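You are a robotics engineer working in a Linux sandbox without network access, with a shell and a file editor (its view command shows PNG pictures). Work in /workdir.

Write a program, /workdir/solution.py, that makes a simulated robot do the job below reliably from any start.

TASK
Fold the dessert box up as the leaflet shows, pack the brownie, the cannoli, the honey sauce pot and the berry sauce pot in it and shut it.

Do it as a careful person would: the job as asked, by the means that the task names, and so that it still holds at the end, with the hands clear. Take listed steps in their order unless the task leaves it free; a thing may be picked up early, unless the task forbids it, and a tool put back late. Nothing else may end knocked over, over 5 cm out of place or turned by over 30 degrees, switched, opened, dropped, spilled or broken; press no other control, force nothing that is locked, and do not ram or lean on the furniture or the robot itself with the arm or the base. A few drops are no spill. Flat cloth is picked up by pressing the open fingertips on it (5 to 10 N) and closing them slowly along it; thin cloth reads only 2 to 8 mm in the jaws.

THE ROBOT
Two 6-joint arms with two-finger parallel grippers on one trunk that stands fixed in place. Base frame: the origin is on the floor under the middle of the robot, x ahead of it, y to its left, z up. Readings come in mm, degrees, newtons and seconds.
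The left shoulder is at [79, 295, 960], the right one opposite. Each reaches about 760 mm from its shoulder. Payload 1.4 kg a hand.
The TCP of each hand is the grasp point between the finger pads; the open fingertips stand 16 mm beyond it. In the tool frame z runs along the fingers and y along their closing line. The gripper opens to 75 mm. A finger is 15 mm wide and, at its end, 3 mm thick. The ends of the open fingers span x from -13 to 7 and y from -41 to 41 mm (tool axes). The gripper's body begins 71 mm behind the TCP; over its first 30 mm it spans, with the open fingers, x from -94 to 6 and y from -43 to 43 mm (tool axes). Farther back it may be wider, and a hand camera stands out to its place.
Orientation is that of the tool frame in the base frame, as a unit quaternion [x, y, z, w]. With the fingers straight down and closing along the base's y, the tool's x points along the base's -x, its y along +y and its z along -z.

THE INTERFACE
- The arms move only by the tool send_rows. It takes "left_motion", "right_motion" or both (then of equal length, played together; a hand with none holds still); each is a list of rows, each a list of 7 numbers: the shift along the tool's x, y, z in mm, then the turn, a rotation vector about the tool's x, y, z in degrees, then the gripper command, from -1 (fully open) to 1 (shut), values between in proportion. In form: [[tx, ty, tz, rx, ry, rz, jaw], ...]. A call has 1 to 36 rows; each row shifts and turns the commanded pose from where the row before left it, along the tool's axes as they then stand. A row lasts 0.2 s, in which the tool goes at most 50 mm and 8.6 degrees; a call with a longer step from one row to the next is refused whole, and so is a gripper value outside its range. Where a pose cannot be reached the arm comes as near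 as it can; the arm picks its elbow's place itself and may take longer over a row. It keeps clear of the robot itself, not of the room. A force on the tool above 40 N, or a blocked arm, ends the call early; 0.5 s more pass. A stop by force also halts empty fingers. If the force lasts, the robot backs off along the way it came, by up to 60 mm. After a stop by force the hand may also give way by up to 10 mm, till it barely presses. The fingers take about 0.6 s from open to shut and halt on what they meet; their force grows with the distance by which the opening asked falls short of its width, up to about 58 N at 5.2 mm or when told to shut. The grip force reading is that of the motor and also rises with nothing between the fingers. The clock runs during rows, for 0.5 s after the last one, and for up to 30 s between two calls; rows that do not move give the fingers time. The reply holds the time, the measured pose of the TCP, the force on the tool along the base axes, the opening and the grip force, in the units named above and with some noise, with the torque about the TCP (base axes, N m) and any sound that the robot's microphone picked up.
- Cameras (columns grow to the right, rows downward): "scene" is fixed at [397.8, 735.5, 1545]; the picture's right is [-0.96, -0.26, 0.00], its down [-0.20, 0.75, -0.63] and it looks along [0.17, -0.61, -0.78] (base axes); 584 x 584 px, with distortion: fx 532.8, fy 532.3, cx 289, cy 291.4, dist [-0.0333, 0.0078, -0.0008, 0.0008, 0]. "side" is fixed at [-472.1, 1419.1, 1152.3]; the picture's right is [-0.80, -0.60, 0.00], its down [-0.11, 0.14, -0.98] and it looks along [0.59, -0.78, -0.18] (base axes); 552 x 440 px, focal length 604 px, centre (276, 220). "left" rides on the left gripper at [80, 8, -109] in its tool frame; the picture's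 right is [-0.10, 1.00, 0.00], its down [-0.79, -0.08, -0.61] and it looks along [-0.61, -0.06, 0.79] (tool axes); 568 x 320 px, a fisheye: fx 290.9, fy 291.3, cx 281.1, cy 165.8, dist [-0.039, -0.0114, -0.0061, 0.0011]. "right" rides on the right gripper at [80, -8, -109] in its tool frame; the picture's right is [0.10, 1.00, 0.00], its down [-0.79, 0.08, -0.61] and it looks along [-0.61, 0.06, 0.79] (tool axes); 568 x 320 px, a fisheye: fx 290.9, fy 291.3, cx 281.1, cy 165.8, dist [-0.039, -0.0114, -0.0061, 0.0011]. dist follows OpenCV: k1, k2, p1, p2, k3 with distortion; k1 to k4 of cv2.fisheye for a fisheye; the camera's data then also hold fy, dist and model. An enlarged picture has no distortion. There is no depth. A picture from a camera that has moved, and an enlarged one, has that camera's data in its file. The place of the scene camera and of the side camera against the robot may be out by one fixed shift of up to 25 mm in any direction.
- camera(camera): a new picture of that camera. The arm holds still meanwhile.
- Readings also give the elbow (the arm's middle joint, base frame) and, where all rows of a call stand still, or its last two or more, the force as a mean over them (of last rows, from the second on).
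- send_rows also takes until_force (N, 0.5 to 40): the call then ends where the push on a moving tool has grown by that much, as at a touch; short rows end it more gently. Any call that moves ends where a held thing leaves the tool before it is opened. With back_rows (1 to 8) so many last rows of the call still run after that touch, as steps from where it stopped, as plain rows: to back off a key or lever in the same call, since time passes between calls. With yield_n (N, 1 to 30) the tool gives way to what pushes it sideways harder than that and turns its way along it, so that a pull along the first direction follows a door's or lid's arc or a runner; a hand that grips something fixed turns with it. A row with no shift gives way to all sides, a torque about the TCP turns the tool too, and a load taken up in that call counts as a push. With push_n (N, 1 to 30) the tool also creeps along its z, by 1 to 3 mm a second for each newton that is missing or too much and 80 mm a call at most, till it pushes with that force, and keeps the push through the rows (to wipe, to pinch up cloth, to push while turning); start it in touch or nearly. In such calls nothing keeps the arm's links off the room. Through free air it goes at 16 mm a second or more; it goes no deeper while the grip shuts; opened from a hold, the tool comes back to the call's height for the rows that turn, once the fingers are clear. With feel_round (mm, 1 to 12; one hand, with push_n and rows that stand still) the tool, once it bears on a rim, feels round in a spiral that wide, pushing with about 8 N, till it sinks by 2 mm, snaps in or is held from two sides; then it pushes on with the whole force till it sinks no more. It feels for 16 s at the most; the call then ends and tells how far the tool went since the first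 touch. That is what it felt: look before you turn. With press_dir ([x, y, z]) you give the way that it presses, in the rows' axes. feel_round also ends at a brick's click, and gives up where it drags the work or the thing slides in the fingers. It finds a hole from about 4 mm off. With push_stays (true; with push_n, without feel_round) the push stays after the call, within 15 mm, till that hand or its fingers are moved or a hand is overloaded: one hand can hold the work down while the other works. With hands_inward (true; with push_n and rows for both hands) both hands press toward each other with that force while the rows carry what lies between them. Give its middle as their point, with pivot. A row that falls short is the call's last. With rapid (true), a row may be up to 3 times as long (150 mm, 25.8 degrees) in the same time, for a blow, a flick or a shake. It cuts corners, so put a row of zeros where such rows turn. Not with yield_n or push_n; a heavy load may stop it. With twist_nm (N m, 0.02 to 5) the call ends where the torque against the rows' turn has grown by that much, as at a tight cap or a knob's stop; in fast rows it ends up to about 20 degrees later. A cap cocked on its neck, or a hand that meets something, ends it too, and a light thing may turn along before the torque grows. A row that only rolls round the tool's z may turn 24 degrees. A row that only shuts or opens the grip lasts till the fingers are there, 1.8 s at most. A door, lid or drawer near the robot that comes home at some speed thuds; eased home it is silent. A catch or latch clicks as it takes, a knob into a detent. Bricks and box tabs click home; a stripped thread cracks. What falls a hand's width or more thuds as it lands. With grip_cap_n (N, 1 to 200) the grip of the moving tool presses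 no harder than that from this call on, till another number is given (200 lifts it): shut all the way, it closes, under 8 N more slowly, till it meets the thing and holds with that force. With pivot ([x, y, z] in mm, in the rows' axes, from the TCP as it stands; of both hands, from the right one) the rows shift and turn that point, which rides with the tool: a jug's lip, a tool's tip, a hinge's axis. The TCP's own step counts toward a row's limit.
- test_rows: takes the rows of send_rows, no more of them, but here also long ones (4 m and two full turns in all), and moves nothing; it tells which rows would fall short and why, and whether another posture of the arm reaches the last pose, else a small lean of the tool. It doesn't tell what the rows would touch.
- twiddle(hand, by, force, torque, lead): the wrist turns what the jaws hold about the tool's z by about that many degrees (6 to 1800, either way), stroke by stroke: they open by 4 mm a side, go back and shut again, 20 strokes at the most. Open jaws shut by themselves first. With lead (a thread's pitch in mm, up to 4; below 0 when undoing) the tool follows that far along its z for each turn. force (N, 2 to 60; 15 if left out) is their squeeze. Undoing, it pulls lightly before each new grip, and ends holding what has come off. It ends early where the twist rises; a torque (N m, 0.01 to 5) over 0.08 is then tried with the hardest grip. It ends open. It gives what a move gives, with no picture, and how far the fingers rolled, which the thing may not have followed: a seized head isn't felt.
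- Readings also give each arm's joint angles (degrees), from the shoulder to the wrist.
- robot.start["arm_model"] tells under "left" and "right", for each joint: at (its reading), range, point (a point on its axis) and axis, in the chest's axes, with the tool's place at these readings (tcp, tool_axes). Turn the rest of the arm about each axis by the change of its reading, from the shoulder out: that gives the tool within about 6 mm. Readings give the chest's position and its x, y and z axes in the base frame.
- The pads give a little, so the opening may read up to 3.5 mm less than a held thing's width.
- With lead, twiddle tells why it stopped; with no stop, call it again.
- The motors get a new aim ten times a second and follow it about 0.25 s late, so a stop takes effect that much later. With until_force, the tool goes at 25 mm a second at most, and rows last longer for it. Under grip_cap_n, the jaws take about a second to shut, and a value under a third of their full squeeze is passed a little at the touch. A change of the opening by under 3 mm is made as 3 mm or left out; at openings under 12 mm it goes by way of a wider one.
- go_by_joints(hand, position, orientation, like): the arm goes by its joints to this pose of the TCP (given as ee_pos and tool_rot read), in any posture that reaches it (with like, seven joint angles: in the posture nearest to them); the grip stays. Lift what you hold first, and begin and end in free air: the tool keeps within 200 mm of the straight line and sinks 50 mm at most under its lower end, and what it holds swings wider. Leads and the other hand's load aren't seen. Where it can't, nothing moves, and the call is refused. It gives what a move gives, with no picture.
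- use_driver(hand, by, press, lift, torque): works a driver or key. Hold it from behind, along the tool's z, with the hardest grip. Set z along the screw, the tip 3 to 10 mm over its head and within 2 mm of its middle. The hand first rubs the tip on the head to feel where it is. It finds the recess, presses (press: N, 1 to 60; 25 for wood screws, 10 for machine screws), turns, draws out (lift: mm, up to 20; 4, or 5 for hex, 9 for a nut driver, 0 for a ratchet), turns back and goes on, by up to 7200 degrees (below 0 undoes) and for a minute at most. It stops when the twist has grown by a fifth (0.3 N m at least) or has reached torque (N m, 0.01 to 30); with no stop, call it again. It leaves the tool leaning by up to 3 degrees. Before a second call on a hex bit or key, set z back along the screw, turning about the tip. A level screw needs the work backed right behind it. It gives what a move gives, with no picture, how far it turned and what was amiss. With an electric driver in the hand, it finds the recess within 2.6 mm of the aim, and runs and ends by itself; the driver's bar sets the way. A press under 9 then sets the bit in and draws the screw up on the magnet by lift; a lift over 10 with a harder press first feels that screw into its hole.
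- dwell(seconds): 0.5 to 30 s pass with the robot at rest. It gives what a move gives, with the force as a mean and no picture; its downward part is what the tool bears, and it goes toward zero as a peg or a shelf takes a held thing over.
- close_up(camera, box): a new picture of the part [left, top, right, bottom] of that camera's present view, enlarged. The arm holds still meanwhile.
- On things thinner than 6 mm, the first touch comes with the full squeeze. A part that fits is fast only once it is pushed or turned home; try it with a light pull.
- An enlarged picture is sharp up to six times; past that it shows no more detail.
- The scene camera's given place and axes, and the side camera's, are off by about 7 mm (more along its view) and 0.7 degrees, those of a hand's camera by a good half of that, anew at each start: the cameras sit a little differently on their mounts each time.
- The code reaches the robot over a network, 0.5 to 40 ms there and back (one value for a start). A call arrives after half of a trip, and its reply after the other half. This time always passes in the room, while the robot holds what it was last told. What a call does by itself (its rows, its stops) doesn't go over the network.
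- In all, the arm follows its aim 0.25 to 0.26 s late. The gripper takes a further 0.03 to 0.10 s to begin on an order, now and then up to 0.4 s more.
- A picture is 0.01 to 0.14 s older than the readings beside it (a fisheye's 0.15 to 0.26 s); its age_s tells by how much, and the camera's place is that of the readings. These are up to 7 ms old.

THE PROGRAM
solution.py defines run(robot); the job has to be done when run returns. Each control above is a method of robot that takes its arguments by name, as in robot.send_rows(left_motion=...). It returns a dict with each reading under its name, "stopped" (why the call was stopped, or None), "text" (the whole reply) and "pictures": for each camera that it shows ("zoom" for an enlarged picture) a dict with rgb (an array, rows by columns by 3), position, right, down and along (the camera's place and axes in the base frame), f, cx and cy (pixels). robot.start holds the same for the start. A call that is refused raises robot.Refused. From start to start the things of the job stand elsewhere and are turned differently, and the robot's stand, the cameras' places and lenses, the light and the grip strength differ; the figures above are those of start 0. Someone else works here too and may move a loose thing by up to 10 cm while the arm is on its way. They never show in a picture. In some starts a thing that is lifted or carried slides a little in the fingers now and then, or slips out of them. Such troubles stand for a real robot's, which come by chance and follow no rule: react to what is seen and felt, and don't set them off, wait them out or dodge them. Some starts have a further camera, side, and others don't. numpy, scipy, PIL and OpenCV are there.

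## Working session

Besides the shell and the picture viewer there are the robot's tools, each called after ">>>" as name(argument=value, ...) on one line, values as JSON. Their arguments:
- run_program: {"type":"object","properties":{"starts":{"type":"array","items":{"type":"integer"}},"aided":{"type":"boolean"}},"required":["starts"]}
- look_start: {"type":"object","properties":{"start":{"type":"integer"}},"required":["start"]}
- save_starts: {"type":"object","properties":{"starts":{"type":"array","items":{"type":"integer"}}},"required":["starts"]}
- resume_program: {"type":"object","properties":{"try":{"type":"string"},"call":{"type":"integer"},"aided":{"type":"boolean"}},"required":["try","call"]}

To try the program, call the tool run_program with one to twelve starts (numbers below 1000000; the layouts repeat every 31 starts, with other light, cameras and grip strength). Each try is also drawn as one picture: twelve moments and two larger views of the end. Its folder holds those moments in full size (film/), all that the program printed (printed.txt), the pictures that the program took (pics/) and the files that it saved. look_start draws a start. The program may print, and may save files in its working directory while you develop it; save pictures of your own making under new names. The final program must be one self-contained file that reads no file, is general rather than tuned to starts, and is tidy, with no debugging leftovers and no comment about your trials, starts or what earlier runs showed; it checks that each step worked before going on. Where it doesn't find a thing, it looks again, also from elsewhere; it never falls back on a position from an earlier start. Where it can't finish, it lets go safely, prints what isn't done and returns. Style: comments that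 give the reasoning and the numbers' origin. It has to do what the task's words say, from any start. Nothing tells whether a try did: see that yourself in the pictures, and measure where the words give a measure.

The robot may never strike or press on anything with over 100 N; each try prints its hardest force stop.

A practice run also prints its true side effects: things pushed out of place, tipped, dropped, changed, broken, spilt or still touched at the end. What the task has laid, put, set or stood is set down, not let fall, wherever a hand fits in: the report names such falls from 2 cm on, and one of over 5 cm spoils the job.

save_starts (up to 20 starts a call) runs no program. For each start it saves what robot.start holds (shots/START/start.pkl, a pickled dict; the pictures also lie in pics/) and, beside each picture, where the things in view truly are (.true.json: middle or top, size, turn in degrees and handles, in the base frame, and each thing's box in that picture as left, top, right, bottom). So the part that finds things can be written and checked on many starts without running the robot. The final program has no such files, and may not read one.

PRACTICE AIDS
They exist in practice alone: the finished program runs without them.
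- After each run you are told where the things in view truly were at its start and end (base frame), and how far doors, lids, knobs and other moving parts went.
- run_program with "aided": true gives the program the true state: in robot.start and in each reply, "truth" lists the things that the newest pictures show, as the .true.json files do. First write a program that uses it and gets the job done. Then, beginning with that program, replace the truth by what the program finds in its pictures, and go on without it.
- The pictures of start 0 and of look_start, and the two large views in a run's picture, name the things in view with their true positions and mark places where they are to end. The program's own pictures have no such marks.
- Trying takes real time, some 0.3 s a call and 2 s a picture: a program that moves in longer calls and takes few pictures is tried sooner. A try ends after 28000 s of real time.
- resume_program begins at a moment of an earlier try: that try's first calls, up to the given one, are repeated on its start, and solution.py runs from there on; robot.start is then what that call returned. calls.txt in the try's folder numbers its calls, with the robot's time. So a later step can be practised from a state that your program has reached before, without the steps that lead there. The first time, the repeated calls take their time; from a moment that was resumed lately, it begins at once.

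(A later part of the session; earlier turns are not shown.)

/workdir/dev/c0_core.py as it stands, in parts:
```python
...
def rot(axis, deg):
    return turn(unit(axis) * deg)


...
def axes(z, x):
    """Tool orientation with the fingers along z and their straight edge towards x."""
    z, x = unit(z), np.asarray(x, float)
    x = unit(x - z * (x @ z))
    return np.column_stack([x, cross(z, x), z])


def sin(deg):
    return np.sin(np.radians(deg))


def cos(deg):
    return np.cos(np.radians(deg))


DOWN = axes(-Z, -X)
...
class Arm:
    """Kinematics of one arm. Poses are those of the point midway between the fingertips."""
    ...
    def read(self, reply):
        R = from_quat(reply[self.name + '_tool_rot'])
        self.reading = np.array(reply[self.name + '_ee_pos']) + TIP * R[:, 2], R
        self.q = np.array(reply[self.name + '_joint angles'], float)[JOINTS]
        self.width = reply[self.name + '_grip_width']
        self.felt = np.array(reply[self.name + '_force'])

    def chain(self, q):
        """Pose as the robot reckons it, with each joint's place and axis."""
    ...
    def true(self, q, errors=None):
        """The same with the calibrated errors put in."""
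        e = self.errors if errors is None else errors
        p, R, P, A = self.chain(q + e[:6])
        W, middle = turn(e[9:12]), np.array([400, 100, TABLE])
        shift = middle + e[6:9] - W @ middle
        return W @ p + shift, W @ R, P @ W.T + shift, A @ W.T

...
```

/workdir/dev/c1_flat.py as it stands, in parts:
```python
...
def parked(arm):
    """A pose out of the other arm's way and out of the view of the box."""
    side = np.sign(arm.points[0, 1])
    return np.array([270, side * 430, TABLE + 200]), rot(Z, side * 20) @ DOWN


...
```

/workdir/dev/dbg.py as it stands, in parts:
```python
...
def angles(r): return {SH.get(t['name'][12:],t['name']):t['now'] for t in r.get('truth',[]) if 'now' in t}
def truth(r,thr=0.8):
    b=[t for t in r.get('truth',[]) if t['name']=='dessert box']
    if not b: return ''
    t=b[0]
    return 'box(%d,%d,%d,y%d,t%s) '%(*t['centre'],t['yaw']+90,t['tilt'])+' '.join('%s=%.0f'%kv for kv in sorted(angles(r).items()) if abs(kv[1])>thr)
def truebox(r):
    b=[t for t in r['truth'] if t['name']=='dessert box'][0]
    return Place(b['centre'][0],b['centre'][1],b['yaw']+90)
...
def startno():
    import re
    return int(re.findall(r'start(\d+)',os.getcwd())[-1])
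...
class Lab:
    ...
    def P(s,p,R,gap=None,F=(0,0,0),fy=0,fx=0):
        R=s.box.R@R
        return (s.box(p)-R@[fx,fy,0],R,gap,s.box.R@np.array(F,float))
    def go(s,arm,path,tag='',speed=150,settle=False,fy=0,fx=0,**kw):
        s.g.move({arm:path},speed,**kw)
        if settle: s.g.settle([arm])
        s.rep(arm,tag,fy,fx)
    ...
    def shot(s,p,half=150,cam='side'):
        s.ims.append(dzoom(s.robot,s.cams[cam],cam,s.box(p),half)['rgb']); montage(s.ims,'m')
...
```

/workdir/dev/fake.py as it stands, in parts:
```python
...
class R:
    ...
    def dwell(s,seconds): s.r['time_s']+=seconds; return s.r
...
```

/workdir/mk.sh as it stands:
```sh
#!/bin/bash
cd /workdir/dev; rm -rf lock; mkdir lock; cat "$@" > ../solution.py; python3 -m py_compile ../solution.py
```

```bash
cd /workdir/dev; cat c1_flat.py; cat dbg.py; cat e4.py; cat mk.sh; cat fake.py
```

```text
# ---------------------------------------------------------------- the flat blank

# Box frame: origin on the table under the middle of the floor, x towards the lid, y to the left.
# Left half of the cut outline in mm, measured in enlarged pictures; only the stretches with
# bare table beside them.
RIM = [[(-129.5, 11), (-129.5, 101)], [(-127.7, 103), (-126.5, 135.6), (-112.4, 160.8), (-70.3, 160.8)],
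       [(-61.4, 171.3), (-59.4, 239.4), (-47.5, 239.4)], [(-18.8, 239.4), (18.8, 239.4)],
       [(47.5, 239.4), (59.4, 239.4), (61.4, 171.3)],
       [(70.3, 160.8), (112.4, 160.8), (126.5, 135.6), (127.7, 107)],
       [(139.6, 111.9), (151.5, 125.7), (168.3, 138.6), (185.1, 148), (226.7, 148), (249, 94)],
       [(256.4, 88.1), (292, 88.1)], [(314.8, 65.3), (314.8, 0)]]


def rim_points(step=6):
    """Points along the outline on the card's upper face, and the outward direction at each."""
    points, normals = [], []
    for line in RIM:
        for a, b in zip(np.array(line[:-1]), np.array(line[1:])):
            n, t = max(1, int(np.linalg.norm(b - a) / step)), unit(b - a)
            for i in range(n):
                x, y = a + (b - a) * (i + 0.5) / n
                points += [(x, y, CARD), (x, -y, CARD)]
                normals += [(-t[1], t[0], 0), (-t[1], -t[0], 0)]
    return np.array(points), np.array(normals)


class Place:
    """Where the box stands on the table."""

    def __init__(self, x, y, yaw):
        self.xya = np.array([x, y, yaw], float)
        self.p, self.R = np.array([x, y, TABLE]), rot(Z, yaw)

    def __call__(self, points):
        return np.asarray(points, float) @ self.R.T + self.p

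    def local(self, points):
        return (np.asarray(points, float) - self.p) @ self.R


def find_rim(view, points, normals, reach):
    """Look across each model point for the step from pale card to the bluer table."""
    pixels = view.project(points)
    along = view.project(points + cross(normals, Z)) - pixels
    across = along[:, ::-1] * [-1, 1] / np.linalg.norm(along, axis=1)[:, None]
    across *= np.sign((across * (view.project(points + normals) - pixels)).sum(1))[:, None]
    s = np.arange(-reach - 2, reach + 2.01, 0.5)
    colour = view.colours(pixels[:, None] + across[:, None] * s[:, None])
    inner, outer = colour[:, :-8], colour[:, 8:]
    tint = lambda c: np.log((c[..., 2] + 5) / (c[..., 0] + 5))
    step = (colour[:, 2:-6, 0] - colour[:, 6:-2, 0]) * (
        (inner.min(-1) > 70) & (tint(inner) < 0.2) & (tint(outer) > np.maximum(tint(inner) + 0.12, 0.05)))
    i, k = np.arange(len(points)), np.clip(step.argmax(1), 1, step.shape[1] - 2)
    a, b, c = step[i, k - 1], step[i, k], step[i, k + 1]
    fine = np.where((a > 0) & (c > 0), 0.25 * (a - c) / (a - 2 * b + c - 1e-6), 0)
    found = pixels + across * (s[4:-4][k] + np.clip(fine, -0.5, 0.5))[:, None]
    return found, across, (b > 15) & view.inside(pixels, 4)


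def fit_camera(view, box, reaches=(25, 16, 8, 4, 3), doubt=(10, 4)):
    """Move the camera till the blank's outline lies on the picture; keeps the points that agree."""
    points, normals = rim_points()
    points, normals = box(points), normals @ box.R.T
    p0, R0, x = view.p, view.R, np.zeros(6)
    for reach in reaches:
        found, across, ok = find_rim(view, points, normals, reach)

        def misses(x):
            pixels = view.project(points[ok], (p0 + x[:3], turn(x[3:]) @ R0))
            return np.r_[((pixels - found[ok]) * across[ok]).sum(1), x / np.repeat(doubt, 3)]
        fit = least_squares(misses, x, loss='cauchy', f_scale=max(0.5, reach / 5))
        x = fit.x
        view.p, view.R = p0 + x[:3], turn(x[3:]) @ R0
    seen = ok.sum()
    ok[ok] = np.abs(fit.fun[:-6]) < 1
    view.rim = points[ok], found[ok], across[ok]
    return ok.sum() > max(40, 0.8 * seen)


def calibrate(arm, views):
    """Find the arm's errors from its pictures of the blank."""
    def misses(errors):
        out = [errors / ERRORS]
        for view in views:
            points, found, across = view.rim
            miss = ((view.project(points, camera_place(view, errors)) - found) * across).sum(1)
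            out.append(miss * np.sqrt(12 / len(miss)))     # play in the joints: a picture is worth 12 points
        return np.concatenate(out)
    fit = least_squares(misses, arm.errors, x_scale=ERRORS)
    arm.errors = fit.x
    return np.sqrt((fit.fun[len(ERRORS):] ** 2).sum() / 12 / len(views))


def parked(arm):
    """A pose out of the other arm's way and out of the view of the box."""
    side = np.sign(arm.points[0, 1])
    return np.array([270, side * 430, TABLE + 200]), rot(Z, side * 20) @ DOWN


def survey(rig, arm, box, count=6):
    """Look at the blank in postures as unlike as can be, and calibrate the arm by these pictures."""
    rng = np.random.default_rng(0)
    heading = np.degrees(np.arctan2(*(box.p - arm.points[0])[1::-1]))
    options = []
    for _ in range(150):
        R = rot(Z, heading) @ turn([rng.uniform(-30, 30), rng.uniform(-40, 15), 0]) @ rot(Z, rng.uniform(-85, 85)) @ DOWN
        sight = R @ [-0.61, 0, 0.79]     # the hand camera's line of sight
        camera = box([rng.uniform(-40, 80), rng.uniform(-100, 100), 0]) - sight * rng.uniform(260, 330)
        p = camera - R @ [80, 0, -109 - TIP]
        if p[2] < TABLE + 90 or camera[2] < TABLE + 130 or not 230 < p[0] < box.p[0] + 120 or sight[2] > -0.55:
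            continue
        q = arm.solve(p, R, arm.goal)
        if q is not None and arm.room(q) > 8:
            options.append(q)
    chosen = [min(options, key=lambda q: np.abs(q - arm.goal).max())]
    while len(chosen) < count:
        chosen.append(max(options, key=lambda q: min(np.linalg.norm((q - c) * [1, 1, 1, 1, 1, 0.6]) for c in chosen)))
    views = []
    while chosen:
        q = chosen.pop(int(np.argmin([np.abs(q - arm.goal).max() for q in chosen])))
        rig.swing({arm: q}, wait=2)
        view = rig.look(arm)
        if fit_camera(view, box, (25, 16, 8, 4, 3) if len(views) < 2 else (10, 5, 3)):
            views.append(view)
            miss = calibrate(arm, views)
    print(arm.name, len(views), round(miss, 2), arm.errors)
    rig.swing({arm: arm.solve(*parked(arm), arm.goal)})
    arm.views = views


import pickle, os, time
np.set_printoptions(precision=1, suppress=True, linewidth=200)
SH={'front wall':'F','back wall':'B','right front ear':'rfe','left front ear':'lfe','right back ear':'rbe','left back ear':'lbe','right outer wall':'rO','left outer wall':'lO','right wall top':'rT','left wall top':'lT','right inner wall':'rI','left inner wall':'lI','lid':'lid','tuck flap':'tuck','right lid wing':'rw','left lid wing':'lw'}
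def angles(r): return {SH.get(t['name'][12:],t['name']):t['now'] for t in r.get('truth',[]) if 'now' in t}
def truth(r,thr=0.8):
    b=[t for t in r.get('truth',[]) if t['name']=='dessert box']
    if not b: return ''
    t=b[0]
    return 'box(%d,%d,%d,y%d,t%s) '%(*t['centre'],t['yaw']+90,t['tilt'])+' '.join('%s=%.0f'%kv for kv in sorted(angles(r).items()) if abs(kv[1])>thr)
def truebox(r):
    b=[t for t in r['truth'] if t['name']=='dessert box'][0]
    return Place(b['centre'][0],b['centre'][1],b['yaw']+90)
def montage(ims,name,cols=3,size=440):
    ims=[cv2.resize(i,(size,int(size*i.shape[0]/i.shape[1])),interpolation=cv2.INTER_AREA) for i in ims]
    H=max(i.shape[0] for i in ims); ims=[np.pad(i,((0,H-i.shape[0]),(0,0),(0,0))) for i in ims]
    for k,i in enumerate(ims): cv2.putText(i,str(k),(4,20),0,0.7,(255,255,0),2)
    while len(ims)%cols: ims.append(np.zeros_like(ims[0]))
    cv2.imwrite(name+'.png',np.vstack([np.hstack(ims[i:i+cols]) for i in range(0,len(ims),cols)])[:,:,::-1])
def dzoom(robot,view,cam,pt,half):
    u=view.project(np.array([pt],float))[0]; h=half*view.f[0]/np.linalg.norm(np.array(pt)-view.p); H,W=view.rgb.shape[:2]
    r=robot.close_up(camera=cam,box=[float(max(0,u[0]-h)),float(max(0,u[1]-h)),float(min(W,u[0]+h)),float(min(H,u[1]+h))])
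    return r['pictures']['zoom']
def startno():
    import re
    return int(re.findall(r'start(\d+)',os.getcwd())[-1])
def variant():
    for k in range(20):
        try: os.mkdir('/workdir/dev/lock/%d'%k); return k
        except FileExistsError: pass
class Lab:
    def __init__(s,robot,cal=None):
        s.robot=robot; s.g=Rig(robot); s.box=truebox(robot.start); s.ims=[]
        cal='/workdir/dev/cal%d.pkl'%startno()
        if os.path.exists(cal):
            for a in s.g.arms: a.errors=pickle.load(open(cal,'rb'))[a.name]
            s.g.move({a:[parked(a)] for a in s.g.arms},240)
        else:
            s.g.move({a:[parked(a)] for a in s.g.arms},240)
            for a in s.g.arms[::-1]: survey(s.g,a,s.box)
            pickle.dump({a.name:a.errors for a in s.g.arms},open(cal,'wb'))
        s.cams={c:View(robot.start['pictures'][c]) for c in ('scene','side') if c in robot.start['pictures']}
    def P(s,p,R,gap=None,F=(0,0,0),fy=0,fx=0):
        R=s.box.R@R
        return (s.box(p)-R@[fx,fy,0],R,gap,s.box.R@np.array(F,float))
    def go(s,arm,path,tag='',speed=150,settle=False,fy=0,fx=0,**kw):
        s.g.move({arm:path},speed,**kw)
        if settle: s.g.settle([arm])
        s.rep(arm,tag,fy,fx)
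    def rep(s,arm,tag='',fy=0,fx=0):
        p,R=arm.pose(); r=s.g.reply
        print('%.0f'%r['time_s'],tag,arm.name[0],s.box.local(p+R@[fx,fy,0]),'e',(p-arm.true(arm.goal)[0])@s.box.R,'F',arm.felt@s.box.R,'w',arm.width,truth(r))
    def shot(s,p,half=150,cam='side'):
        s.ims.append(dzoom(s.robot,s.cams[cam],cam,s.box(p),half)['rgb']); montage(s.ims,'m')
LOG=[]
def note(g):
    r=g.reply; LOG.append(dict(r={k:v for k,v in r.items() if k not in('pictures',)},aim={a.name:a.aim for a in g.arms},goal={a.name:a.goal for a in g.arms},force={a.name:a.force for a in g.arms})); pickle.dump(LOG,open('log.pkl','wb'))
    extra=[x for x in r['text'].split('\n') if not x.startswith(('left_','right_','chest','time_s','left joints','right joints','stops so far'))]
    if extra: print('  !!',r['time_s'],*extra)
def run(robot):
    L=Lab(robot); g=L.g; l,r=g.arms; P=L.P; v={19:0,25:1,21:2}[startno()]; print('variant',v)
    RH=rot(X,30)@DOWN
    hp=[(25,-55,0),(0,-50,0),(30,-50,0)][v]
    L.go(r,[P((hp[0],hp[1],130),RH,0),P((hp[0],hp[1],20),RH)],'over',speed=200)
    L.go(r,[P((hp[0],hp[1],0),RH)],'touch',speed=50); L.go(r,[P((hp[0],hp[1],1),RH,0,(0,0,-5))],'hold')
    if v==0:
        R=axes((sin(12),0,-cos(12)),Y); fy=-15 if R[0,1]>0 else 15
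        A=lambda a,rad,F=0,y=60,R=R:P((-64-rad*cos(a),y,1.4+rad*sin(a)),R,30,F*np.array([cos(a),0,-sin(a)]),fy)
        L.go(l,[P((-140,60,120),R,30,fy=fy),P((-138,60,15),R,30,fy=fy)],'above',settle=True,fy=fy)
        L.go(l,[P((-138,60,0),R,30,(0,0,-0.5),fy=fy)],'down',speed=40,fy=fy)
        L.go(l,[P((-129.5,60,0),R,30,(4,0,0),fy=fy)],'in',speed=20,fy=fy)
        L.shot((-120,60,10),60)
        for a0 in (0,15,30,45): L.go(l,[A(a0+d,65.5,4) for d in (5,10,15)],'arc%d'%(a0+15),speed=40,fy=fy)
        L.shot((-90,30,40),120)
        L.go(l,[A(60,80),A(30,90)],'release',fy=fy); 
        g.reply=robot.dwell(seconds=4); print(truth(g.reply))
        L.go(l,[P((-145,60,5),R,30,fy=fy),P((-122,60,8),R,30,fy=fy)],'under',speed=60,fy=fy)
        R2=axes((sin(30),0,-cos(30)),Y)
        for top in (90,110,130):
            L.go(l,[A(a,55,0,R=R2) for a in range(30,top+1,10)],'push%d'%top,speed=80,fy=fy)
            if top==130: L.shot((-60,30,40),120)
            L.go(l,[A(a,55,0,R=R2) for a in range(top,25,-20)],'back',speed=100,fy=fy)
        g.reply=robot.dwell(seconds=8); print(truth(g.reply)); L.shot((-60,30,40),120)
    if v==1:
        R=axes((0,-sin(20),-cos(20)),-X); fy=15
        A=lambda a,rad,F=0,c=171,R=R:P((0,c+rad*cos(a),1.4+rad*sin(a)),R,30,-F*np.array([0,cos(a),sin(a)]),fy)
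        L.go(l,[P((0,250,120),R,30,fy=fy),P((0,248,15),R,30,fy=fy)],'above',settle=True,fy=fy)
        L.go(l,[P((0,248,0),R,30,(0,0,-0.5),fy=fy)],'down',speed=40,fy=fy)
        L.go(l,[P((0,239.4,0),R,30,(0,-3,0),fy=fy)],'in',speed=20,fy=fy)
        L.shot((0,230,10),60)
        for a0 in (0,15,30,45): L.go(l,[A(a0+d,68.4,3) for d in (5,10,15)],'arc%d'%(a0+15),speed=40,fy=fy)
        L.shot((0,190,40),120)
        L.go(l,[A(60,85),A(30,95)],'release',fy=fy)
        R2=axes((0,-sin(50),-cos(50)),-X)
        L.go(l,[P((0,255,4),R2,30,fy=fy),P((0,215,4),R2,30,fy=fy)],'under',speed=60,fy=fy)
        for a in (20,40,60,80,95): L.go(l,[A(a,95 if a<30 else 85,0,103,R2)],'push%d'%a,speed=80,fy=fy)
        L.shot((0,120,60),120)
        for y,z,RR in ((70,85,R2),(55,70,R),(55,45,R),(70,25,DOWN),(90,20,DOWN)): L.go(l,[P((0,y,z),RR,30,fy=fy)],'roll',speed=80,fy=fy)
        L.shot((0,100,40),120)
        L.go(l,[P((0,60,30),DOWN,30,fy=fy),P((0,60,120),DOWN,30,fy=fy)],'up',fy=fy);L.shot((0,100,40),120)
    if v==2:
        R=axes((0.3,-sin(20),-cos(20)),-X); fy=15
        A=lambda a,F=0:P((64+140*cos(a),148,1.4+140*sin(a)),R,30,(0,-F,0),fy)
        L.go(l,[P((204,158,120),R,30,fy=fy),P((204,157,15),R,30,fy=fy)],'above',settle=True,fy=fy)
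        L.go(l,[P((204,157,0),R,30,(0,0,-0.5),fy=fy)],'down',speed=40,fy=fy)
        L.go(l,[A(0,3)],'in',speed=20,fy=fy)
        for a0 in (0,6,12,18): L.go(l,[A(a0+d,3) for d in (3,6)],'arc%d'%(a0+6),speed=40,fy=fy)
        L.shot((170,60,40),160)
        L.go(l,[P((192,170,60),R,30,fy=fy)],'release',fy=fy)
        L.shot((170,60,40),160)
"""Ideal kinematic stand-in: catches reach errors before a real try."""
import sys,pickle,json,glob,os
import numpy as np
ns={}; exec(compile(open('/workdir/solution.py').read(),'solution.py','exec'),ns)
s=int(sys.argv[1]); st=pickle.load(open(f'/workdir/shots/{s%31}/start.pkl','rb'))
st['truth']=json.load(open(f'/workdir/shots/{s%31}/pics/000_scene.true.json'))['things']
from scipy.spatial.transform import Rotation as Rot
class R:
    class Refused(Exception): pass
    start=st
    def __init__(s): s.a={h:ns['Arm'](h,st) for h in('left','right')}; s.r=dict(st); s.r['text']='time_s'; s.n=0
    def send_rows(s,**k):
        s.r=dict(s.r); s.n+=1
        for h,a in s.a.items():
            rows=k.get(h+'_motion')
            if not rows: continue
            p=np.array(s.r[h+'_ee_pos']); Q=ns['from_quat'](s.r[h+'_tool_rot']); n=len(rows)
            for w in rows:
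                assert np.linalg.norm(w[:3])<=50 and np.linalg.norm(w[3:6])<=8.6
                p=p+Q@w[:3]; Q=Q@ns['turn'](w[3:6]); q=a.solve(p+16*Q[:,2],Q,a.q)
                if q is None: print('  FAKE unreachable',h,p,a.q)
                else: a.q=q
            s.r[h+'_ee_pos']=list(p); s.r[h+'_tool_rot']=list(Rot.from_matrix(Q).as_quat()); s.r[h+'_joint angles']=list(np.insert(a.q,2,0)); s.r[h+'_grip_width']=(1-rows[-1][6])*37.5
        s.r['time_s']+=0.2*n+0.5; return s.r
    def dwell(s,seconds): s.r['time_s']+=seconds; return s.r
    def camera(s,camera): return s.r
    def close_up(s,camera,box): return dict(s.r,pictures={'zoom':st['pictures']['scene']})
ns['startno']=lambda:s; ns['montage']=lambda *a,**k:None
if 'Lab' in ns:
    init=ns['Lab'].__init__
    def li(self,robot):
        self.robot=robot; self.g=ns['Rig'](robot); self.box=ns['truebox'](st); self.ims=[]; self.cams={c:ns['View'](st['pictures'][c]) for c in('scene','side')}
        self.g.move({a:[ns['parked'](a)] for a in self.g.arms},240)
    ns['Lab'].__init__=li
    if len(sys.argv)<3: ns['Lab'].rep=lambda *a,**k:None
os.chdir('/tmp'); r=R(); ns['run'](r); print('fake ok',s,round(r.r['time_s']),'s',r.n,'calls')cat: mk.sh: No such file or directory
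```

View /workdir/start0/pics/000_scene.png

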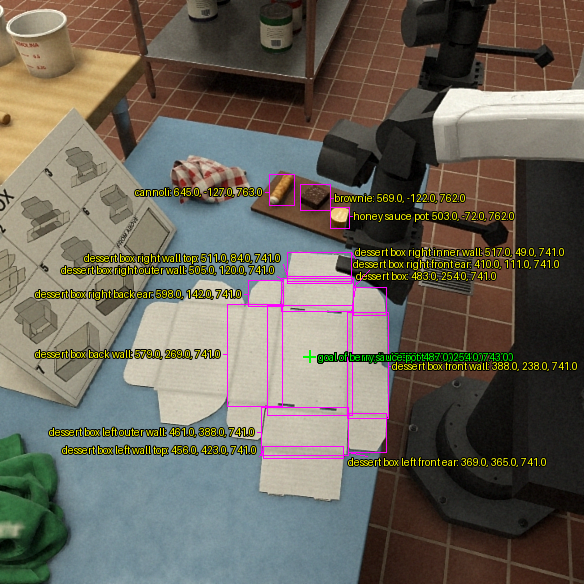

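View /workdir/runs/011_start25/m.png

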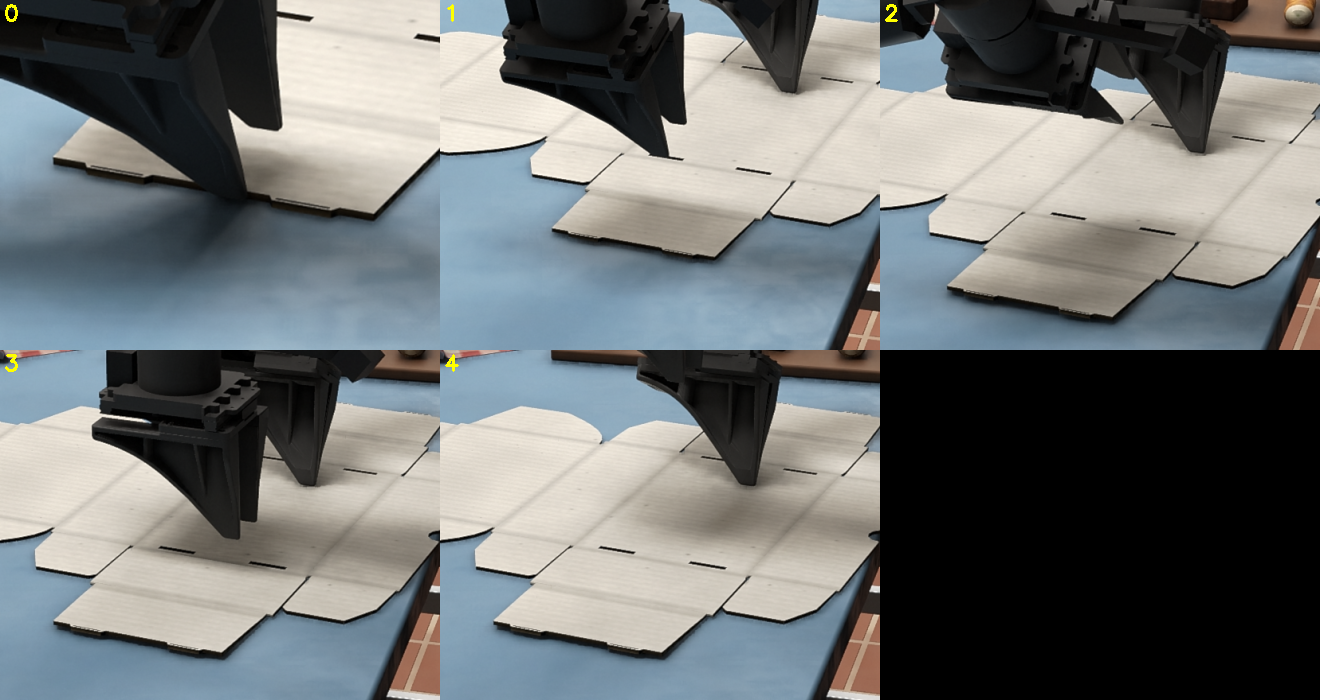

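```bash
cd /workdir; cat mk.sh; ls runs pics; cat dev/e5.py; cat runs/011_start25/printed.txt | head -60; cat shots/0/pics/000_scene.true.json | head -c 5000
```

```text
#!/bin/bash
cd /workdir/dev; rm -rf lock; mkdir lock; cat "$@" > ../solution.py; python3 -m py_compile ../solution.py
pics:
grid0.png
grid1.png
rect.png
top.png

runs:
003_start15
004_start15
005_start6
006_start19
007_start19
007_start25
008_start25
009_start25
009_start56
009_start87
010_start25
011_start19
011_start21
011_start25
def run(robot):
    g=Rig(robot); l,r=g.arms; g.move({a:[parked(a)] for a in g.arms},240); rng=np.random.default_rng(0); log=[]
    def test(arm,qs):
        p,R=arm.aim; rows=[]
        for q in qs:
            p1,R1=arm.chain(q)[:2]; rows.append([*map(float,R.T@((p1-16*R1[:,2])-(p-16*R[:,2]))),*map(float,rotvec(R.T@R1)),1.0]); p,R=p1,R1
        return robot.test_rows(**{arm.name+'_motion':rows})
    n=0
    while n<90:
        R=turn([rng.uniform(-50,50),rng.uniform(-60,10),0])@rot(Z,rng.uniform(-100,100))@DOWN; y=rng.uniform(-100,480); z=rng.uniform(742,850)
        qs=[l.solve(np.array([420,y,z+80]),R,l.goal)]
        if qs[0] is None or l.room(qs[0])<5: continue
        for x in range(420,100,-10):
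            q=l.solve(np.array([x,y,z]),R,qs[-1])
            if q is None or l.room(q)<5: break
            qs.append(q)
        if len(qs)<10: continue
        t=test(l,qs); log.append(('body',qs,t['text'])); n+=1
        if n<3: print(t['text'][:500])
    # the right hand stands over the middle; the left comes up to it
    for R0 in (rot(X,30)@DOWN,):
        g.move({r:[(np.array([400,0,800]),R0,0)]},240,wait=2); n=0
        while n<90:
            R=turn([rng.uniform(-50,30),rng.uniform(-50,30),0])@rot(Z,rng.uniform(-100,100))@DOWN; a=rng.uniform(20,160); d=np.array([cos(a),sin(a),0]); c=np.array([400,0,rng.uniform(790,880)])
            qs=[l.solve(c+d*150+Z*50,R,l.goal)]
            if qs[0] is None or l.room(qs[0])<5: continue
            for x in range(150,-20,-6):
                q=l.solve(c+d*x,R,qs[-1])
                if q is None or l.room(q)<5: break
                qs.append(q)
            if len(qs)<20: continue
            t=test(l,qs); log.append(('hand',qs,t['text'],r.q.copy())); n+=1
            if n<3: print(t['text'][:500])
    pickle.dump(log,open('log.pkl','wb'))
variant 1
6 over r [-12.1 -58.5  13.4] e [-12.1  -8.5  -6.6] F [0.1 0.4 2.7] w 0.0 box(365,120,741,y-7,t0) 
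7 touch r [ -7.6 -52.1   0.7] e [-7.6 -2.1  0.7] F [ 0.  -2.5  3.7] w 0.0 box(365,121,741,y-7,t0) 
8 hold r [ -7.1 -52.4   1. ] e [-7.1 -2.4  0. ] F [2.3 2.7 1.4] w 0.0 box(365,121,741,y-7,t0) 
12 above l [ -0.3 248.5  16.2] e [-0.3  0.5  1.1] F [ 0.   0.  -2.9] w 30.4 box(365,121,741,y-7,t0) 
14 down l [ -5.6 247.2  -0.3] e [-5.5 -0.8 -0.3] F [0.8 1.  7.8] w 30.0 box(365,121,741,y-7,t0) 
15 in l [ -5.6 237.5   0.6] e [-5.4 -1.8  0.7] F [ 4.8  6.3 -1. ] w 30.4 box(365,121,741,y-7,t0) 
16 arc15 l [ -5.3 236.2  15.8] e [-5.  -0.8 -3.2] F [-1.4  3.3 -3.5] w 30.4 box(365,121,741,y-7,t0) lI=2 lO=4 lT=2
17 arc30 l [ -6.7 223.2  32.3] e [-6.4 -6.9 -3.1] F [ 5.1  3.7 -1.6] w 30.4 box(365,120,741,y-7,t0) 
18 arc45 l [ -7.9 215.2  43.1] e [-7.7 -4.1 -6.6] F [ 3.8  3.3 -2.6] w 30.4 box(365,120,741,y-7,t0) 
19 arc60 l [ -5.5 203.6  53.7] e [-5.3 -1.6 -6.9] F [ 5.8  2.8 -1.3] w 30.4 box(365,120,741,y-7,t0) 
20 release l [ -1.4 253.7  45.2] e [-1.2  0.4 -3.7] F [-5.7 -3.   0.7] w 30.4 box(365,120,741,y-7,t0) 
23 under l [ -0.2 232.2   3.4] e [-0.4 16.8 -1. ] F [ 4.3 11.1  0.7] w 30.4 box(365,116,741,y-7,t0) 
24 push20 l [  4.3 192.7  26.1] e [ 3.8  0.2 -8.1] F [ 6.4  2.7 -1.8] w 30.4 box(365,110,741,y-8,t0) lI=1
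25 push40 l [  1.  168.7  51.9] e [ 0.9  0.5 -4.2] F [ 5.6  4.4 -2.4] w 30.4 box(365,110,741,y-8,t0) lI=1
26 push60 l [ -0.3 145.7  74.1] e [-0.3  0.2 -0.9] F [ 4.5  3.  -1.1] w 30.4 box(365,110,741,y-8,t0) lI=1
27 push80 l [ -2.1 117.9  83.9] e [-2.1  0.2 -1.2] F [ 4.4  4.5 -1.7] w 30.4 box(365,110,741,y-8,t0) lI=1
28 push95 l [-1.2 95.  84.4] e [-1.1 -0.5 -1.7] F [ 4.9  5.2 -2. ] w 30.4 box(365,110,741,y-8,t0) lI=1
29 roll l [-2.9 70.1 83.5] e [-2.9  0.1 -1.5] F [ 5.5  3.6 -1.3] w 30.4 box(365,110,741,y-8,t0) 
31 roll l [-2.6 50.9 68.7] e [-2.8 -4.  -0.9] F [-0.3  1.3 -3. ] w 30.4 box(365,110,741,y-8,t0) 
32 roll l [-7.9 55.3 42.4] e [-7.8  0.2 -2.7] F [0.8 0.6 1.8] w 30.4 box(365,110,741,y-8,t0) 
33 roll l [-4.3 67.3 22.5] e [-4.5 -2.7 -2.2] F [-6.1  0.7  0.8] w 30.4 box(365,110,741,y-8,t0) 
34 roll l [-2.6 90.9 17.7] e [-2.5  0.9 -2.4] F [ 0.8 -0.5  1.8] w 30.4 box(365,110,741,y-8,t0) 
35 up l [  4.8  57.8 121.5] e [ 4.8 -2.2  1.6] F [ 0.1  0.2 -3. ] w 30.4 box(365,110,741,y-8,t0) 
{"time_s": 0.0, "things": [{"name": "dessert box", "centre": [483.0, 254.0, 741.0], "size": [206.0, 128.0, 3.0], "yaw": -81.0, "tilt": 0, "foot_top_z": [740.0, 743.0], "box": [267, 305, 352, 415]}, {"name": "brownie", "centre": [569.0, -122.0, 762.0], "size": [50.0, 46.0, 20.0], "yaw": -110.0, "tilt": 0, "foot_top_z": [752.0, 772.0], "box": [300, 184, 330, 210]}, {"name": "dessert box inside", "top": [487.0, 254.0, 743.0], "size": [162.0, 101.0], "yaw": -81.0}, {"name": "cannoli", "centre": [645.0, -127.0, 763.0], "size": [86.0, 27.0, 22.0], "yaw": -98.0, "tilt": 0, "foot_top_z": [752.0, 774.0], "box": [269, 174, 294, 205]}, {"name": "honey sauce pot", "centre": [503.0, -72.0, 762.0], "size": [44.0, 44.0, 21.0], "yaw": -102.0, "tilt": 0, "foot_top_z": [752.0, 773.0], "box": [330, 207, 349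, 228]}, {"name": "berry sauce pot", "centre": [428.0, -113.0, 762.0], "size": [44.0, 44.0, 21.0], "yaw": -102.0, "tilt": 0, "foot_top_z": [752.0, 773.0]}, {"name": "dessert box front wall", "centre": [388.0, 238.0, 741.0], "moves": "turns", "axis": [-0.16, 0.99, 0.0], "pivot": [420.0, 243.0, 741.0], "now": 0.0, "shut_open": [90.0, 0.0], "box": [347, 312, 388, 418]}, {"name": "dessert box right front ear", "centre": [410.0, 111.0, 741.0], "handles": [[418.0, 89.0, 741.0]], "moves": "turns", "axis": [-0.99, -0.16, 0.0], "pivot": [404.0, 139.0, 741.0], "now": -0.0, "shut_open": [90.0, 0.0], "box": [353, 287, 386, 315]}, {"name": "dessert box left front ear", "centre": [369.0, 365.0, 741.0], "handles": [[369.0, 389.0, 741.0]], "moves": "turns", "axis": [0.99, 0.16, 0.0], "pivot": [371.0, 337.0, 741.0], "now": -0.0, "shut_open": [90.0, 0.0], "box": [348, 413, 386, 452]}, {"name": "dessert box right outer wall", "centre": [505.0, 120.0, 741.0], "moves": "turns", "axis": [-0.99, -0.16, 0.0], "pivot": [500.0, 152.0, 741.0], "now": 0.0, "shut_open": [90.0, 0.0], "box": [281, 278, 353, 311]}, {"name": "dessert box left outer wall", "centre": [461.0, 388.0, 741.0], "moves": "turns", "axis": [0.99, 0.16, 0.0], "pivot": [467.0, 356.0, 741.0], "now": 0.0, "shut_open": [90.0, 0.0], "box": [261, 407, 348, 455]}, {"name": "dessert box right wall top", "centre": [511.0, 84.0, 741.0], "moves": "turns", "axis": [-0.99, -0.16, 0.0], "pivot": [511.0, 88.0, 741.0], "now": 0.0, "shut_open": [90.0, 0.0], "box": [287, 276, 351, 283]}, {"name": "dessert box back wall", "centre": [579.0, 269.0, 741.0], "moves": "turns", "axis": [0.16, -0.99, 0.0], "pivot": [547.0, 264.0, 741.0], "now": -0.0, "shut_open": [90.0, 0.0], "box": [227, 304, 282, 406]}, {"name": "dessert box left wall top", "centre": [456.0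, 423.0, 741.0], "moves": "turns", "axis": [0.99, 0.16, 0.0], "pivot": [456.0, 420.0, 741.0], "now": 0.0, "shut_open": [90.0, 0.0], "box": [263, 446, 343, 458]}, {"name": "dessert box right inner wall", "centre": [517.0, 49.0, 741.0], "handles": [[521.0, 25.0, 741.0]], "moves": "turns", "axis": [-0.99, -0.16, 0.0], "pivot": [512.0, 81.0, 741.0], "now": 0.0, "shut_open": [90.0, 0.0], "box": [287, 252, 351, 281]}, {"name": "dessert box right back ear", "centre": [598.0, 142.0, 741.0], "handles": [[598.0, 119.0, 741.0]], "moves": "turns", "axis": [-0.99, -0.16, 0.0], "pivot": [596.0, 171.0, 741.0], "now": 0.0, "shut_open": [90.0, 0.0], "box": [248, 280, 283, 306]}]}
```

```bash
cd /workdir; cat dev/rect.py; python3 - <<'E'
import json
for s in range(31):
    t=json.load(open(f'shots/{s}/pics/000_scene.true.json'))['things']
    b=[x for x in t if x['name']=='dessert box'][0]
    print(s,b['centre'][:2],b['yaw']+90,[ (x['name'][:3],int(x['centre'][0]),int(x['centre'][1])) for x in t if x['name'] in('brownie','cannoli','honey sauce pot','berry sauce pot')])
E
```

```text
import sys; sys.path.insert(0,'/workdir/dev')
from base import *
log=pickle.load(open('/workdir/runs/005_start6/log.pkl','rb'))
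c=np.array([380,289,742.8]); B=rot([0,0,1],-20)
S=2.5
xs=np.arange(330,-150,-1/S); ys=np.arange(260,-260,-1/S)
X,Y=np.meshgrid(xs,ys,indexing='ij')
P=c+np.stack([X,Y,0*X],-1)@B.T
out=np.zeros(X.shape+(3,),np.uint8)
for z in log[:4]:
    u=project(z,P).astype(np.float32); H,W=z['rgb'].shape[:2]
    m=(u[...,0]>1)&(u[...,0]<W-2)&(u[...,1]>1)&(u[...,1]<H-2)
    im=cv2.remap(z['rgb'],u[...,0],u[...,1],cv2.INTER_CUBIC); out[m]=im[m]
cv2.imwrite('/workdir/pics/rect.png',out[:,:,::-1])
0 [483.0, 254.0] 9.0 [('bro', 569, -122), ('can', 645, -127), ('hon', 503, -72), ('ber', 428, -113)]
1 [357.0, 297.0] 13.0 [('bro', 434, -118), ('can', 510, -113), ('hon', 361, -78), ('ber', 293, -129)]
2 [376.0, 270.0] 36.0 [('bro', 468, -131), ('can', 541, -110), ('hon', 389, -107), ('ber', 333, -171)]
3 [330.0, 202.0] 30.0 [('bro', 364, -189), ('can', 297, -154), ('hon', 405, -261), ('ber', 490, -253)]
4 [353.0, 314.0] 8.0 [('bro', 476, -63), ('can', 551, -56), ('hon', 402, -24), ('ber', 335, -76)]
5 [407.0, 167.0] 1.0 [('bro', 471, -222), ('can', 545, -207), ('hon', 394, -191), ('ber', 332, -249)]
6 [380.0, 289.0] -20.0 [('bro', 468, -105), ('can', 541, -85), ('hon', 389, -82), ('ber', 333, -145)]
7 [420.0, 234.0] -11.0 [('bro', 541, -264), ('can', 549, -339), ('hon', 577, -190), ('ber', 524, -123)]
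8 [343.0, 141.0] 29.0 [('bro', 426, -225), ('can', 501, -223), ('hon', 355, -182), ('ber', 284, -230)]
9 [338.0, 219.0] 26.0 [('bro', 399, -148), ('can', 348, -93), ('hon', 414, -229), ('ber', 497, -250)]
10 [329.0, 201.0] 28.0 [('bro', 420, -233), ('can', 495, -232), ('hon', 349, -189), ('ber', 278, -236)]
11 [443.0, 226.0] 8.0 [('bro', 457, -248), ('can', 420, -314), ('hon', 531, -210), ('ber', 527, -125)]
12 [453.0, 117.0] 33.0 [('bro', 492, -315), ('can', 507, -389), ('hon', 521, -238), ('ber', 462, -177)]
13 [395.0, 214.0] -2.0 [('bro', 525, -168), ('can', 599, -153), ('hon', 447, -139), ('ber', 387, -198)]
14 [472.0, 198.0] 3.0 [('bro', 507, -161), ('can', 432, -151), ('hon', 570, -215), ('ber', 647, -180)]
15 [374.0, 199.0] 1.0 [('bro', 401, -317), ('can', 443, -379), ('hon', 398, -234), ('ber', 320, -201)]
16 [450.0, 202.0] -12.0 [('bro', 493, -176), ('can', 442, -120), ('hon', 507, -257), ('ber', 590, -279)]
17 [479.0, 187.0] 11.0 [('bro', 575, -166), ('can', 650, -156), ('hon', 500, -130), ('ber', 435, -185)]
18 [426.0, 179.0] 37.0 [('bro', 412, -257), ('can', 341, -231), ('hon', 462, -323), ('ber', 545, -305)]
19 [414.0, 41.0] -7.0 [('bro', 485, -306), ('can', 516, -237), ('hon', 416, -352), ('ber', 429, -436)]
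20 [439.0, 201.0] -10.0 [('bro', 525, -116), ('can', 573, -57), ('hon', 447, -142), ('ber', 437, -227)]
21 [386.0, 152.0] 3.0 [('bro', 471, -182), ('can', 546, -178), ('hon', 399, -141), ('ber', 329, -190)]
22 [456.0, 334.0] 6.0 [('bro', 573, -41), ('can', 647, -25), ('hon', 495, -11), ('ber', 435, -71)]
23 [383.0, 190.0] -14.0 [('bro', 496, -208), ('can', 485, -133), ('hon', 463, -284), ('ber', 519, -348)]
24 [316.0, 212.0] -22.0 [('bro', 421, -176), ('can', 496, -167), ('hon', 347, -140), ('ber', 281, -194)]
25 [365.0, 120.0] -7.0 [('bro', 402, -265), ('can', 328, -278), ('hon', 479, -297), ('ber', 541, -239)]
26 [432.0, 316.0] -28.0 [('bro', 526, -97), ('can', 602, -103), ('hon', 460, -47), ('ber', 385, -87)]
27 [420.0, 181.0] 22.0 [('bro', 467, -232), ('can', 542, -239), ('hon', 401, -181), ('ber', 326, -220)]
28 [427.0, 243.0] -27.0 [('bro', 516, -93), ('can', 591, -82), ('hon', 441, -60), ('ber', 376, -116)]
29 [421.0, 152.0] -19.0 [('bro', 524, -163), ('can', 597, -146), ('hon', 446, -135), ('ber', 386, -196)]
30 [384.0, 224.0] -8.0 [('bro', 481, -116), ('can', 556, -109), ('hon', 408, -77), ('ber', 340, -129)]
```

View /workdir/pics/top.png

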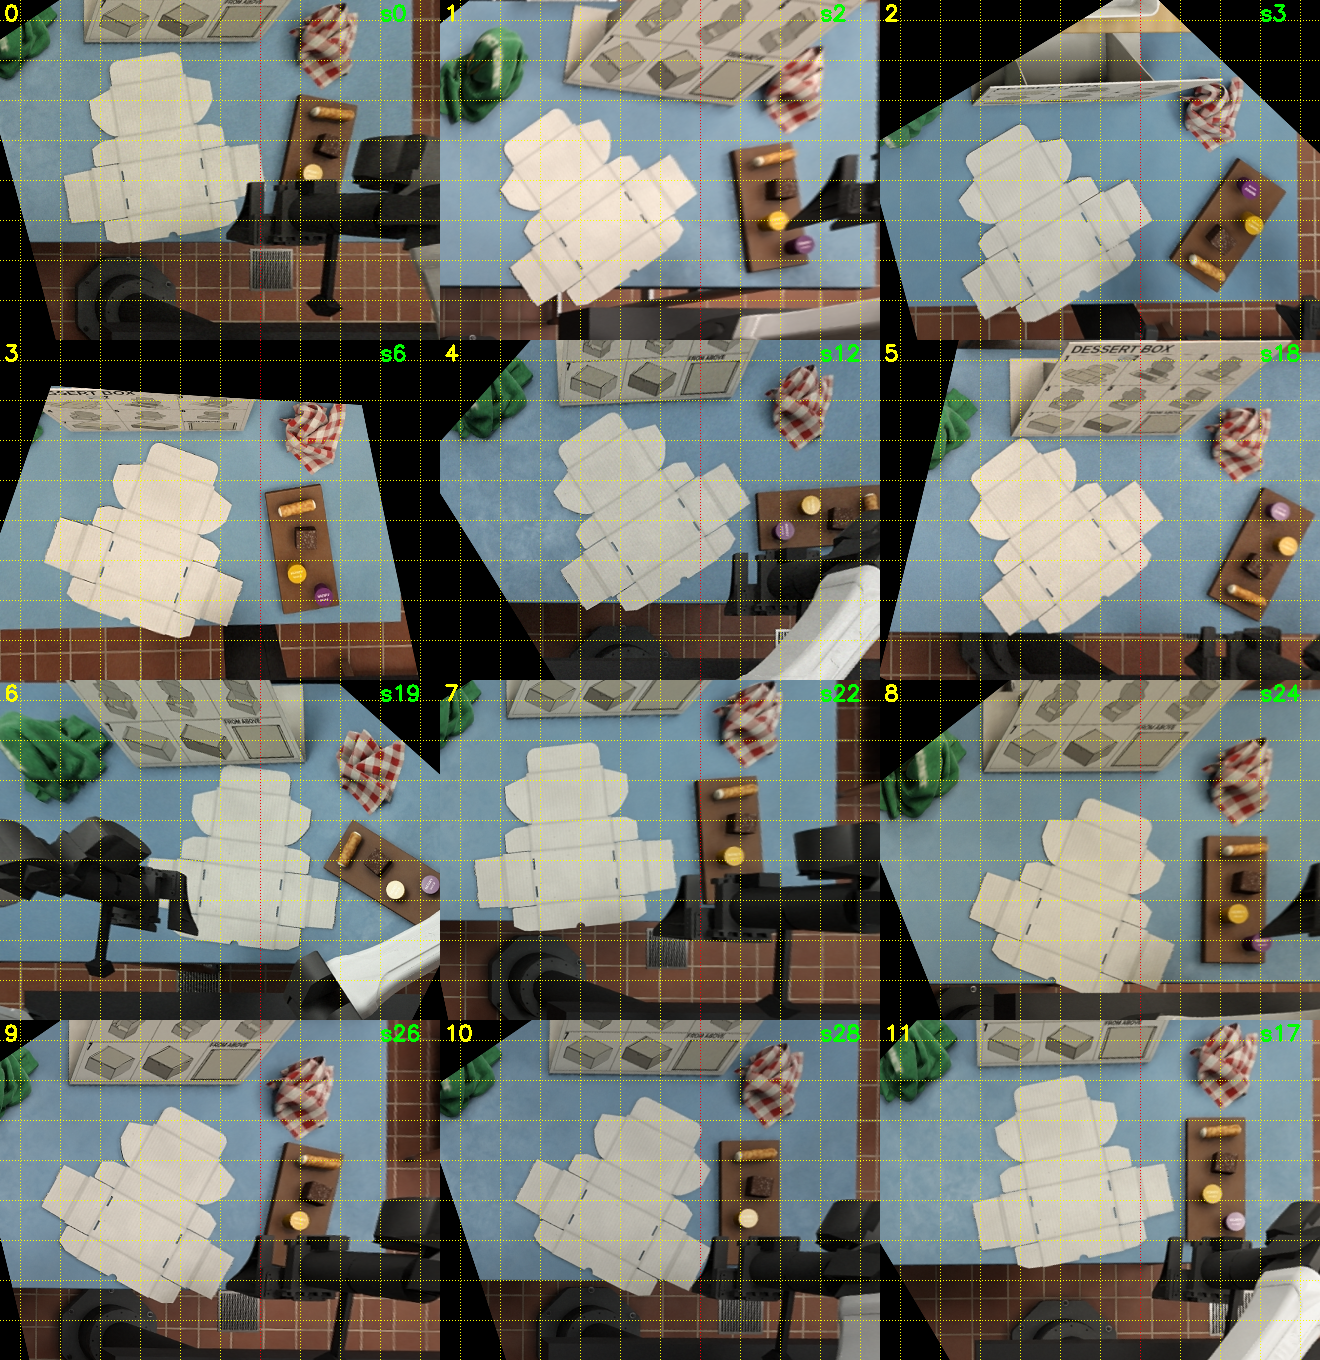

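```bash
cd /workdir; cat > dev/e6.py <<'E'
def run(robot):
    L=Lab(robot); g=L.g; l,r=g.arms; P=L.P; v={14:0,17:1,11:2}[startno()]; print('variant',v)
    RH=rot(X,35)@DOWN
    L.go(r,[P((20,-55,130),RH,0),P((20,-55,20),RH)],'over',speed=200)
    L.go(r,[P((20,-55,0),RH)],'touch',speed=50); L.go(r,[P((20,-55,0),RH,0,(0,0,-8))],'hold')
    L.go(r,[P((-25,-55,0),RH,0,(-3,0,-8))],'drag',speed=40)
    L.box=truebox(g.reply)
    R=axes((sin(35),0,-cos(35)),-Y)
    A=lambda a,rad=52,y=60,R=R:P((-64-rad*cos(a),y,1.4+rad*sin(a)),R,0)
    L.go(l,[P((-150,60,120),R,0),P((-150,60,10),R,0)],'above',settle=True)
    L.go(l,[P((-145,60,-18),R),P((-122,60,-18),R)],'under',speed=60)
    L.shot((-120,60,0),80)
    for top in ((40,70,95,115,135),(95,135),(120,120,120))[v]:
        L.go(l,[A(a) for a in range(0,top,15)]+[A(top)],'push%d'%top,speed=100)
        if v==2: g.reply=robot.dwell(seconds=3)
        L.go(l,[A(a) for a in range(top,0,-20)]+[A(0)],'back',speed=120)
    L.shot((-60,30,40),120)
    for k in range(3): g.reply=robot.dwell(seconds=4); print(truth(g.reply))
    a=angles(g.reply)['F']
    L.go(l,[P((-150,60,30),R),P((-130,100,130),R)],'up')
    L.go(r,[P((20,-55,10),RH),P((20,-55,120),RH)],'up')
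    L.box=truebox(g.reply)
    # pinch the front wall from above with the right hand and lift the box
    R=axes((sin(15),0,-cos(15)),-Y); a=75
    L.go(l,[parked(l)],'park',speed=240)
    L.go(r,[P((-85,-20,130),R,70),P((-85,-20,80),R,70)],'above',settle=True)
    L.go(r,[P((-72,-20,30),R,70)],'down',speed=80)
    L.go(r,[P((-72,-20,30),R,0)],'pinch',grip_cap_n=25,wait=5)
    for z in (60,90,130,180):
        L.go(r,[P((-72,-20,z),R,0)],'lift%d'%z,speed=80,wait=1)
        L.shot((60,0,40),260)
    L.go(r,[P((-72,-20,30),R,0)],'down',speed=80)
    L.go(r,[P((-72,-20,30),R,60)],'open',wait=3); L.go(r,[P((-85,-20,130),R,60)],'up')
E
./mk.sh c0_core.py c1_flat.py dbg.py e6.py; for s in 14 17 11; do python3 dev/fake.py $s 2>&1 | tail -3; done
```

```text
  File "solution.py", line 172, in trace
    raise Failed('the %s arm does not reach %s' % (self.name, np.round(p1)))
Failed: the right arm does not reach [495. 144. 870.]
  File "solution.py", line 172, in trace
    raise Failed('the %s arm does not reach %s' % (self.name, np.round(p1)))
Failed: the right arm does not reach [509. 137. 870.]
  File "solution.py", line 172, in trace
    raise Failed('the %s arm does not reach %s' % (self.name, np.round(p1)))
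Failed: the right arm does not reach [470. 174. 870.]
```

```bash
cd /workdir; cat > dev/env.py <<'E'
import sys,pickle,json
import numpy as np
np.set_printoptions(precision=1,suppress=True,linewidth=200)
exec(open('/workdir/dev/c0_core.py').read()); exec(open('/workdir/dev/c1_flat.py').read())
def start(s):
    st=pickle.load(open(f'/workdir/shots/{s%31}/start.pkl','rb'))
    st['truth']=json.load(open(f'/workdir/shots/{s%31}/pics/000_scene.true.json'))['things']; return st
E
python3 - <<'E'
exec(open('/workdir/dev/env.py').read())
st=start(14); r=Arm('right',st)
print(r.at,r.limits); print(r.points); np.set_printoptions(precision=3); print(r.axes); print(r.p0,r.R0)
np.set_printoptions(precision=1)
q0=np.array([0,0,90,0,90,0.]); p,R,P,A=r.chain(q0); print(p,R,P,A)
for s in range(0,31,3):
    st=start(s); a=Arm('right',st); b=Arm('left',st); print(s,a.points[0],a.points[1],b.points[0],st['chest position'])
E
```

```text
[-34.9   5.8  93.7  81.2  89.8 -34. ] [[-148.  173.]
 [ -88.  118.]
 [   2.  175.]
 [ -88.   88.]
 [   2.  178.]
 [-118.  118.]]
[[  60.1 -300.   919. ]
 [  76.5 -311.4  959.9]
 [  98.5 -326.7 1222.5]
 [ 304.9 -470.5 1241.1]
 [ 336.6 -492.6 1166.6]
 [ 303.9 -469.7 1131.8]]
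[[ 0.     0.     1.   ]
 [ 0.572  0.82   0.   ]
 [ 0.572  0.82   0.   ]
 [ 0.572  0.82   0.   ]
 [-0.82   0.572  0.012]
 [-0.008  0.01  -1.   ]]
[ 258.68  -467.49   985.201] [[-1.     0.015 -0.008]
 [ 0.015  1.     0.01 ]
 [ 0.008  0.01  -1.   ]]
[ 581.4 -300.1 1239.8] [[-0.  0.  1.]
 [-0.  1. -0.]
 [-1. -0. -0.]] [[  60.1 -300.   919. ]
 [  80.1 -300.   959.9]
 [  80.2 -300.  1223.9]
 [ 325.1 -300.  1283.8]
 [ 399.2 -300.1 1323.4]
 [ 434.4 -300.1 1283.9]] [[ 0.  0.  1.]
 [ 0.  1.  0.]
 [ 0.  1.  0.]
 [ 0.  1.  0.]
 [-0. -0. -1.]
 [ 1. -0. -0.]]
0 [  59.8 -300.1  919.2] [  77.  -289.9  960.1] [ 60.  299.9 919.2] [-0.1, -0.1, 960.1]
3 [  59.7 -300.1  919.2] [  79.  -294.9  960.1] [ 59.9 299.9 919.2] [-0.2, -0.1, 960.1]
6 [  60.1 -299.9  919.3] [  78.1 -308.6  960.2] [ 60.3 300.1 919.3] [0.2, 0.1, 960.2]
9 [  60.  -299.8  919. ] [  79.  -293.6  959.9] [ 60.2 300.2 919. ] [0.1, 0.2, 959.9]
12 [  60.  -299.8  919. ] [  73.6 -314.5  959.9] [ 60.2 300.2 919. ] [0.1, 0.2, 959.9]
15 [  60.  -299.9  919. ] [  79.5 -295.5  959.9] [ 60.2 300.1 919. ] [0.1, 0.1, 959.9]
18 [  59.9 -299.8  918.9] [  79.5 -295.6  959.8] [ 60.1 300.2 918.9] [0.0, 0.2, 959.8]
21 [  59.8 -299.9  918.9] [  75.1 -312.7  959.8] [ 60.  300.1 918.9] [-0.1, 0.1, 959.8]
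24 [  60.1 -300.   919.2] [  76.2 -311.9  960.1] [ 60.1 300.  919.2] [0.1, 0.0, 960.1]
27 [  59.8 -300.   919.2] [  78.3 -292.4  960.1] [ 60.  300.  919.2] [-0.1, 0.0, 960.1]
30 [  60.  -299.9  919.3] [  77.1 -310.3  960.2] [ 60.2 300.1 919.3] [0.1, 0.1, 960.2]
```

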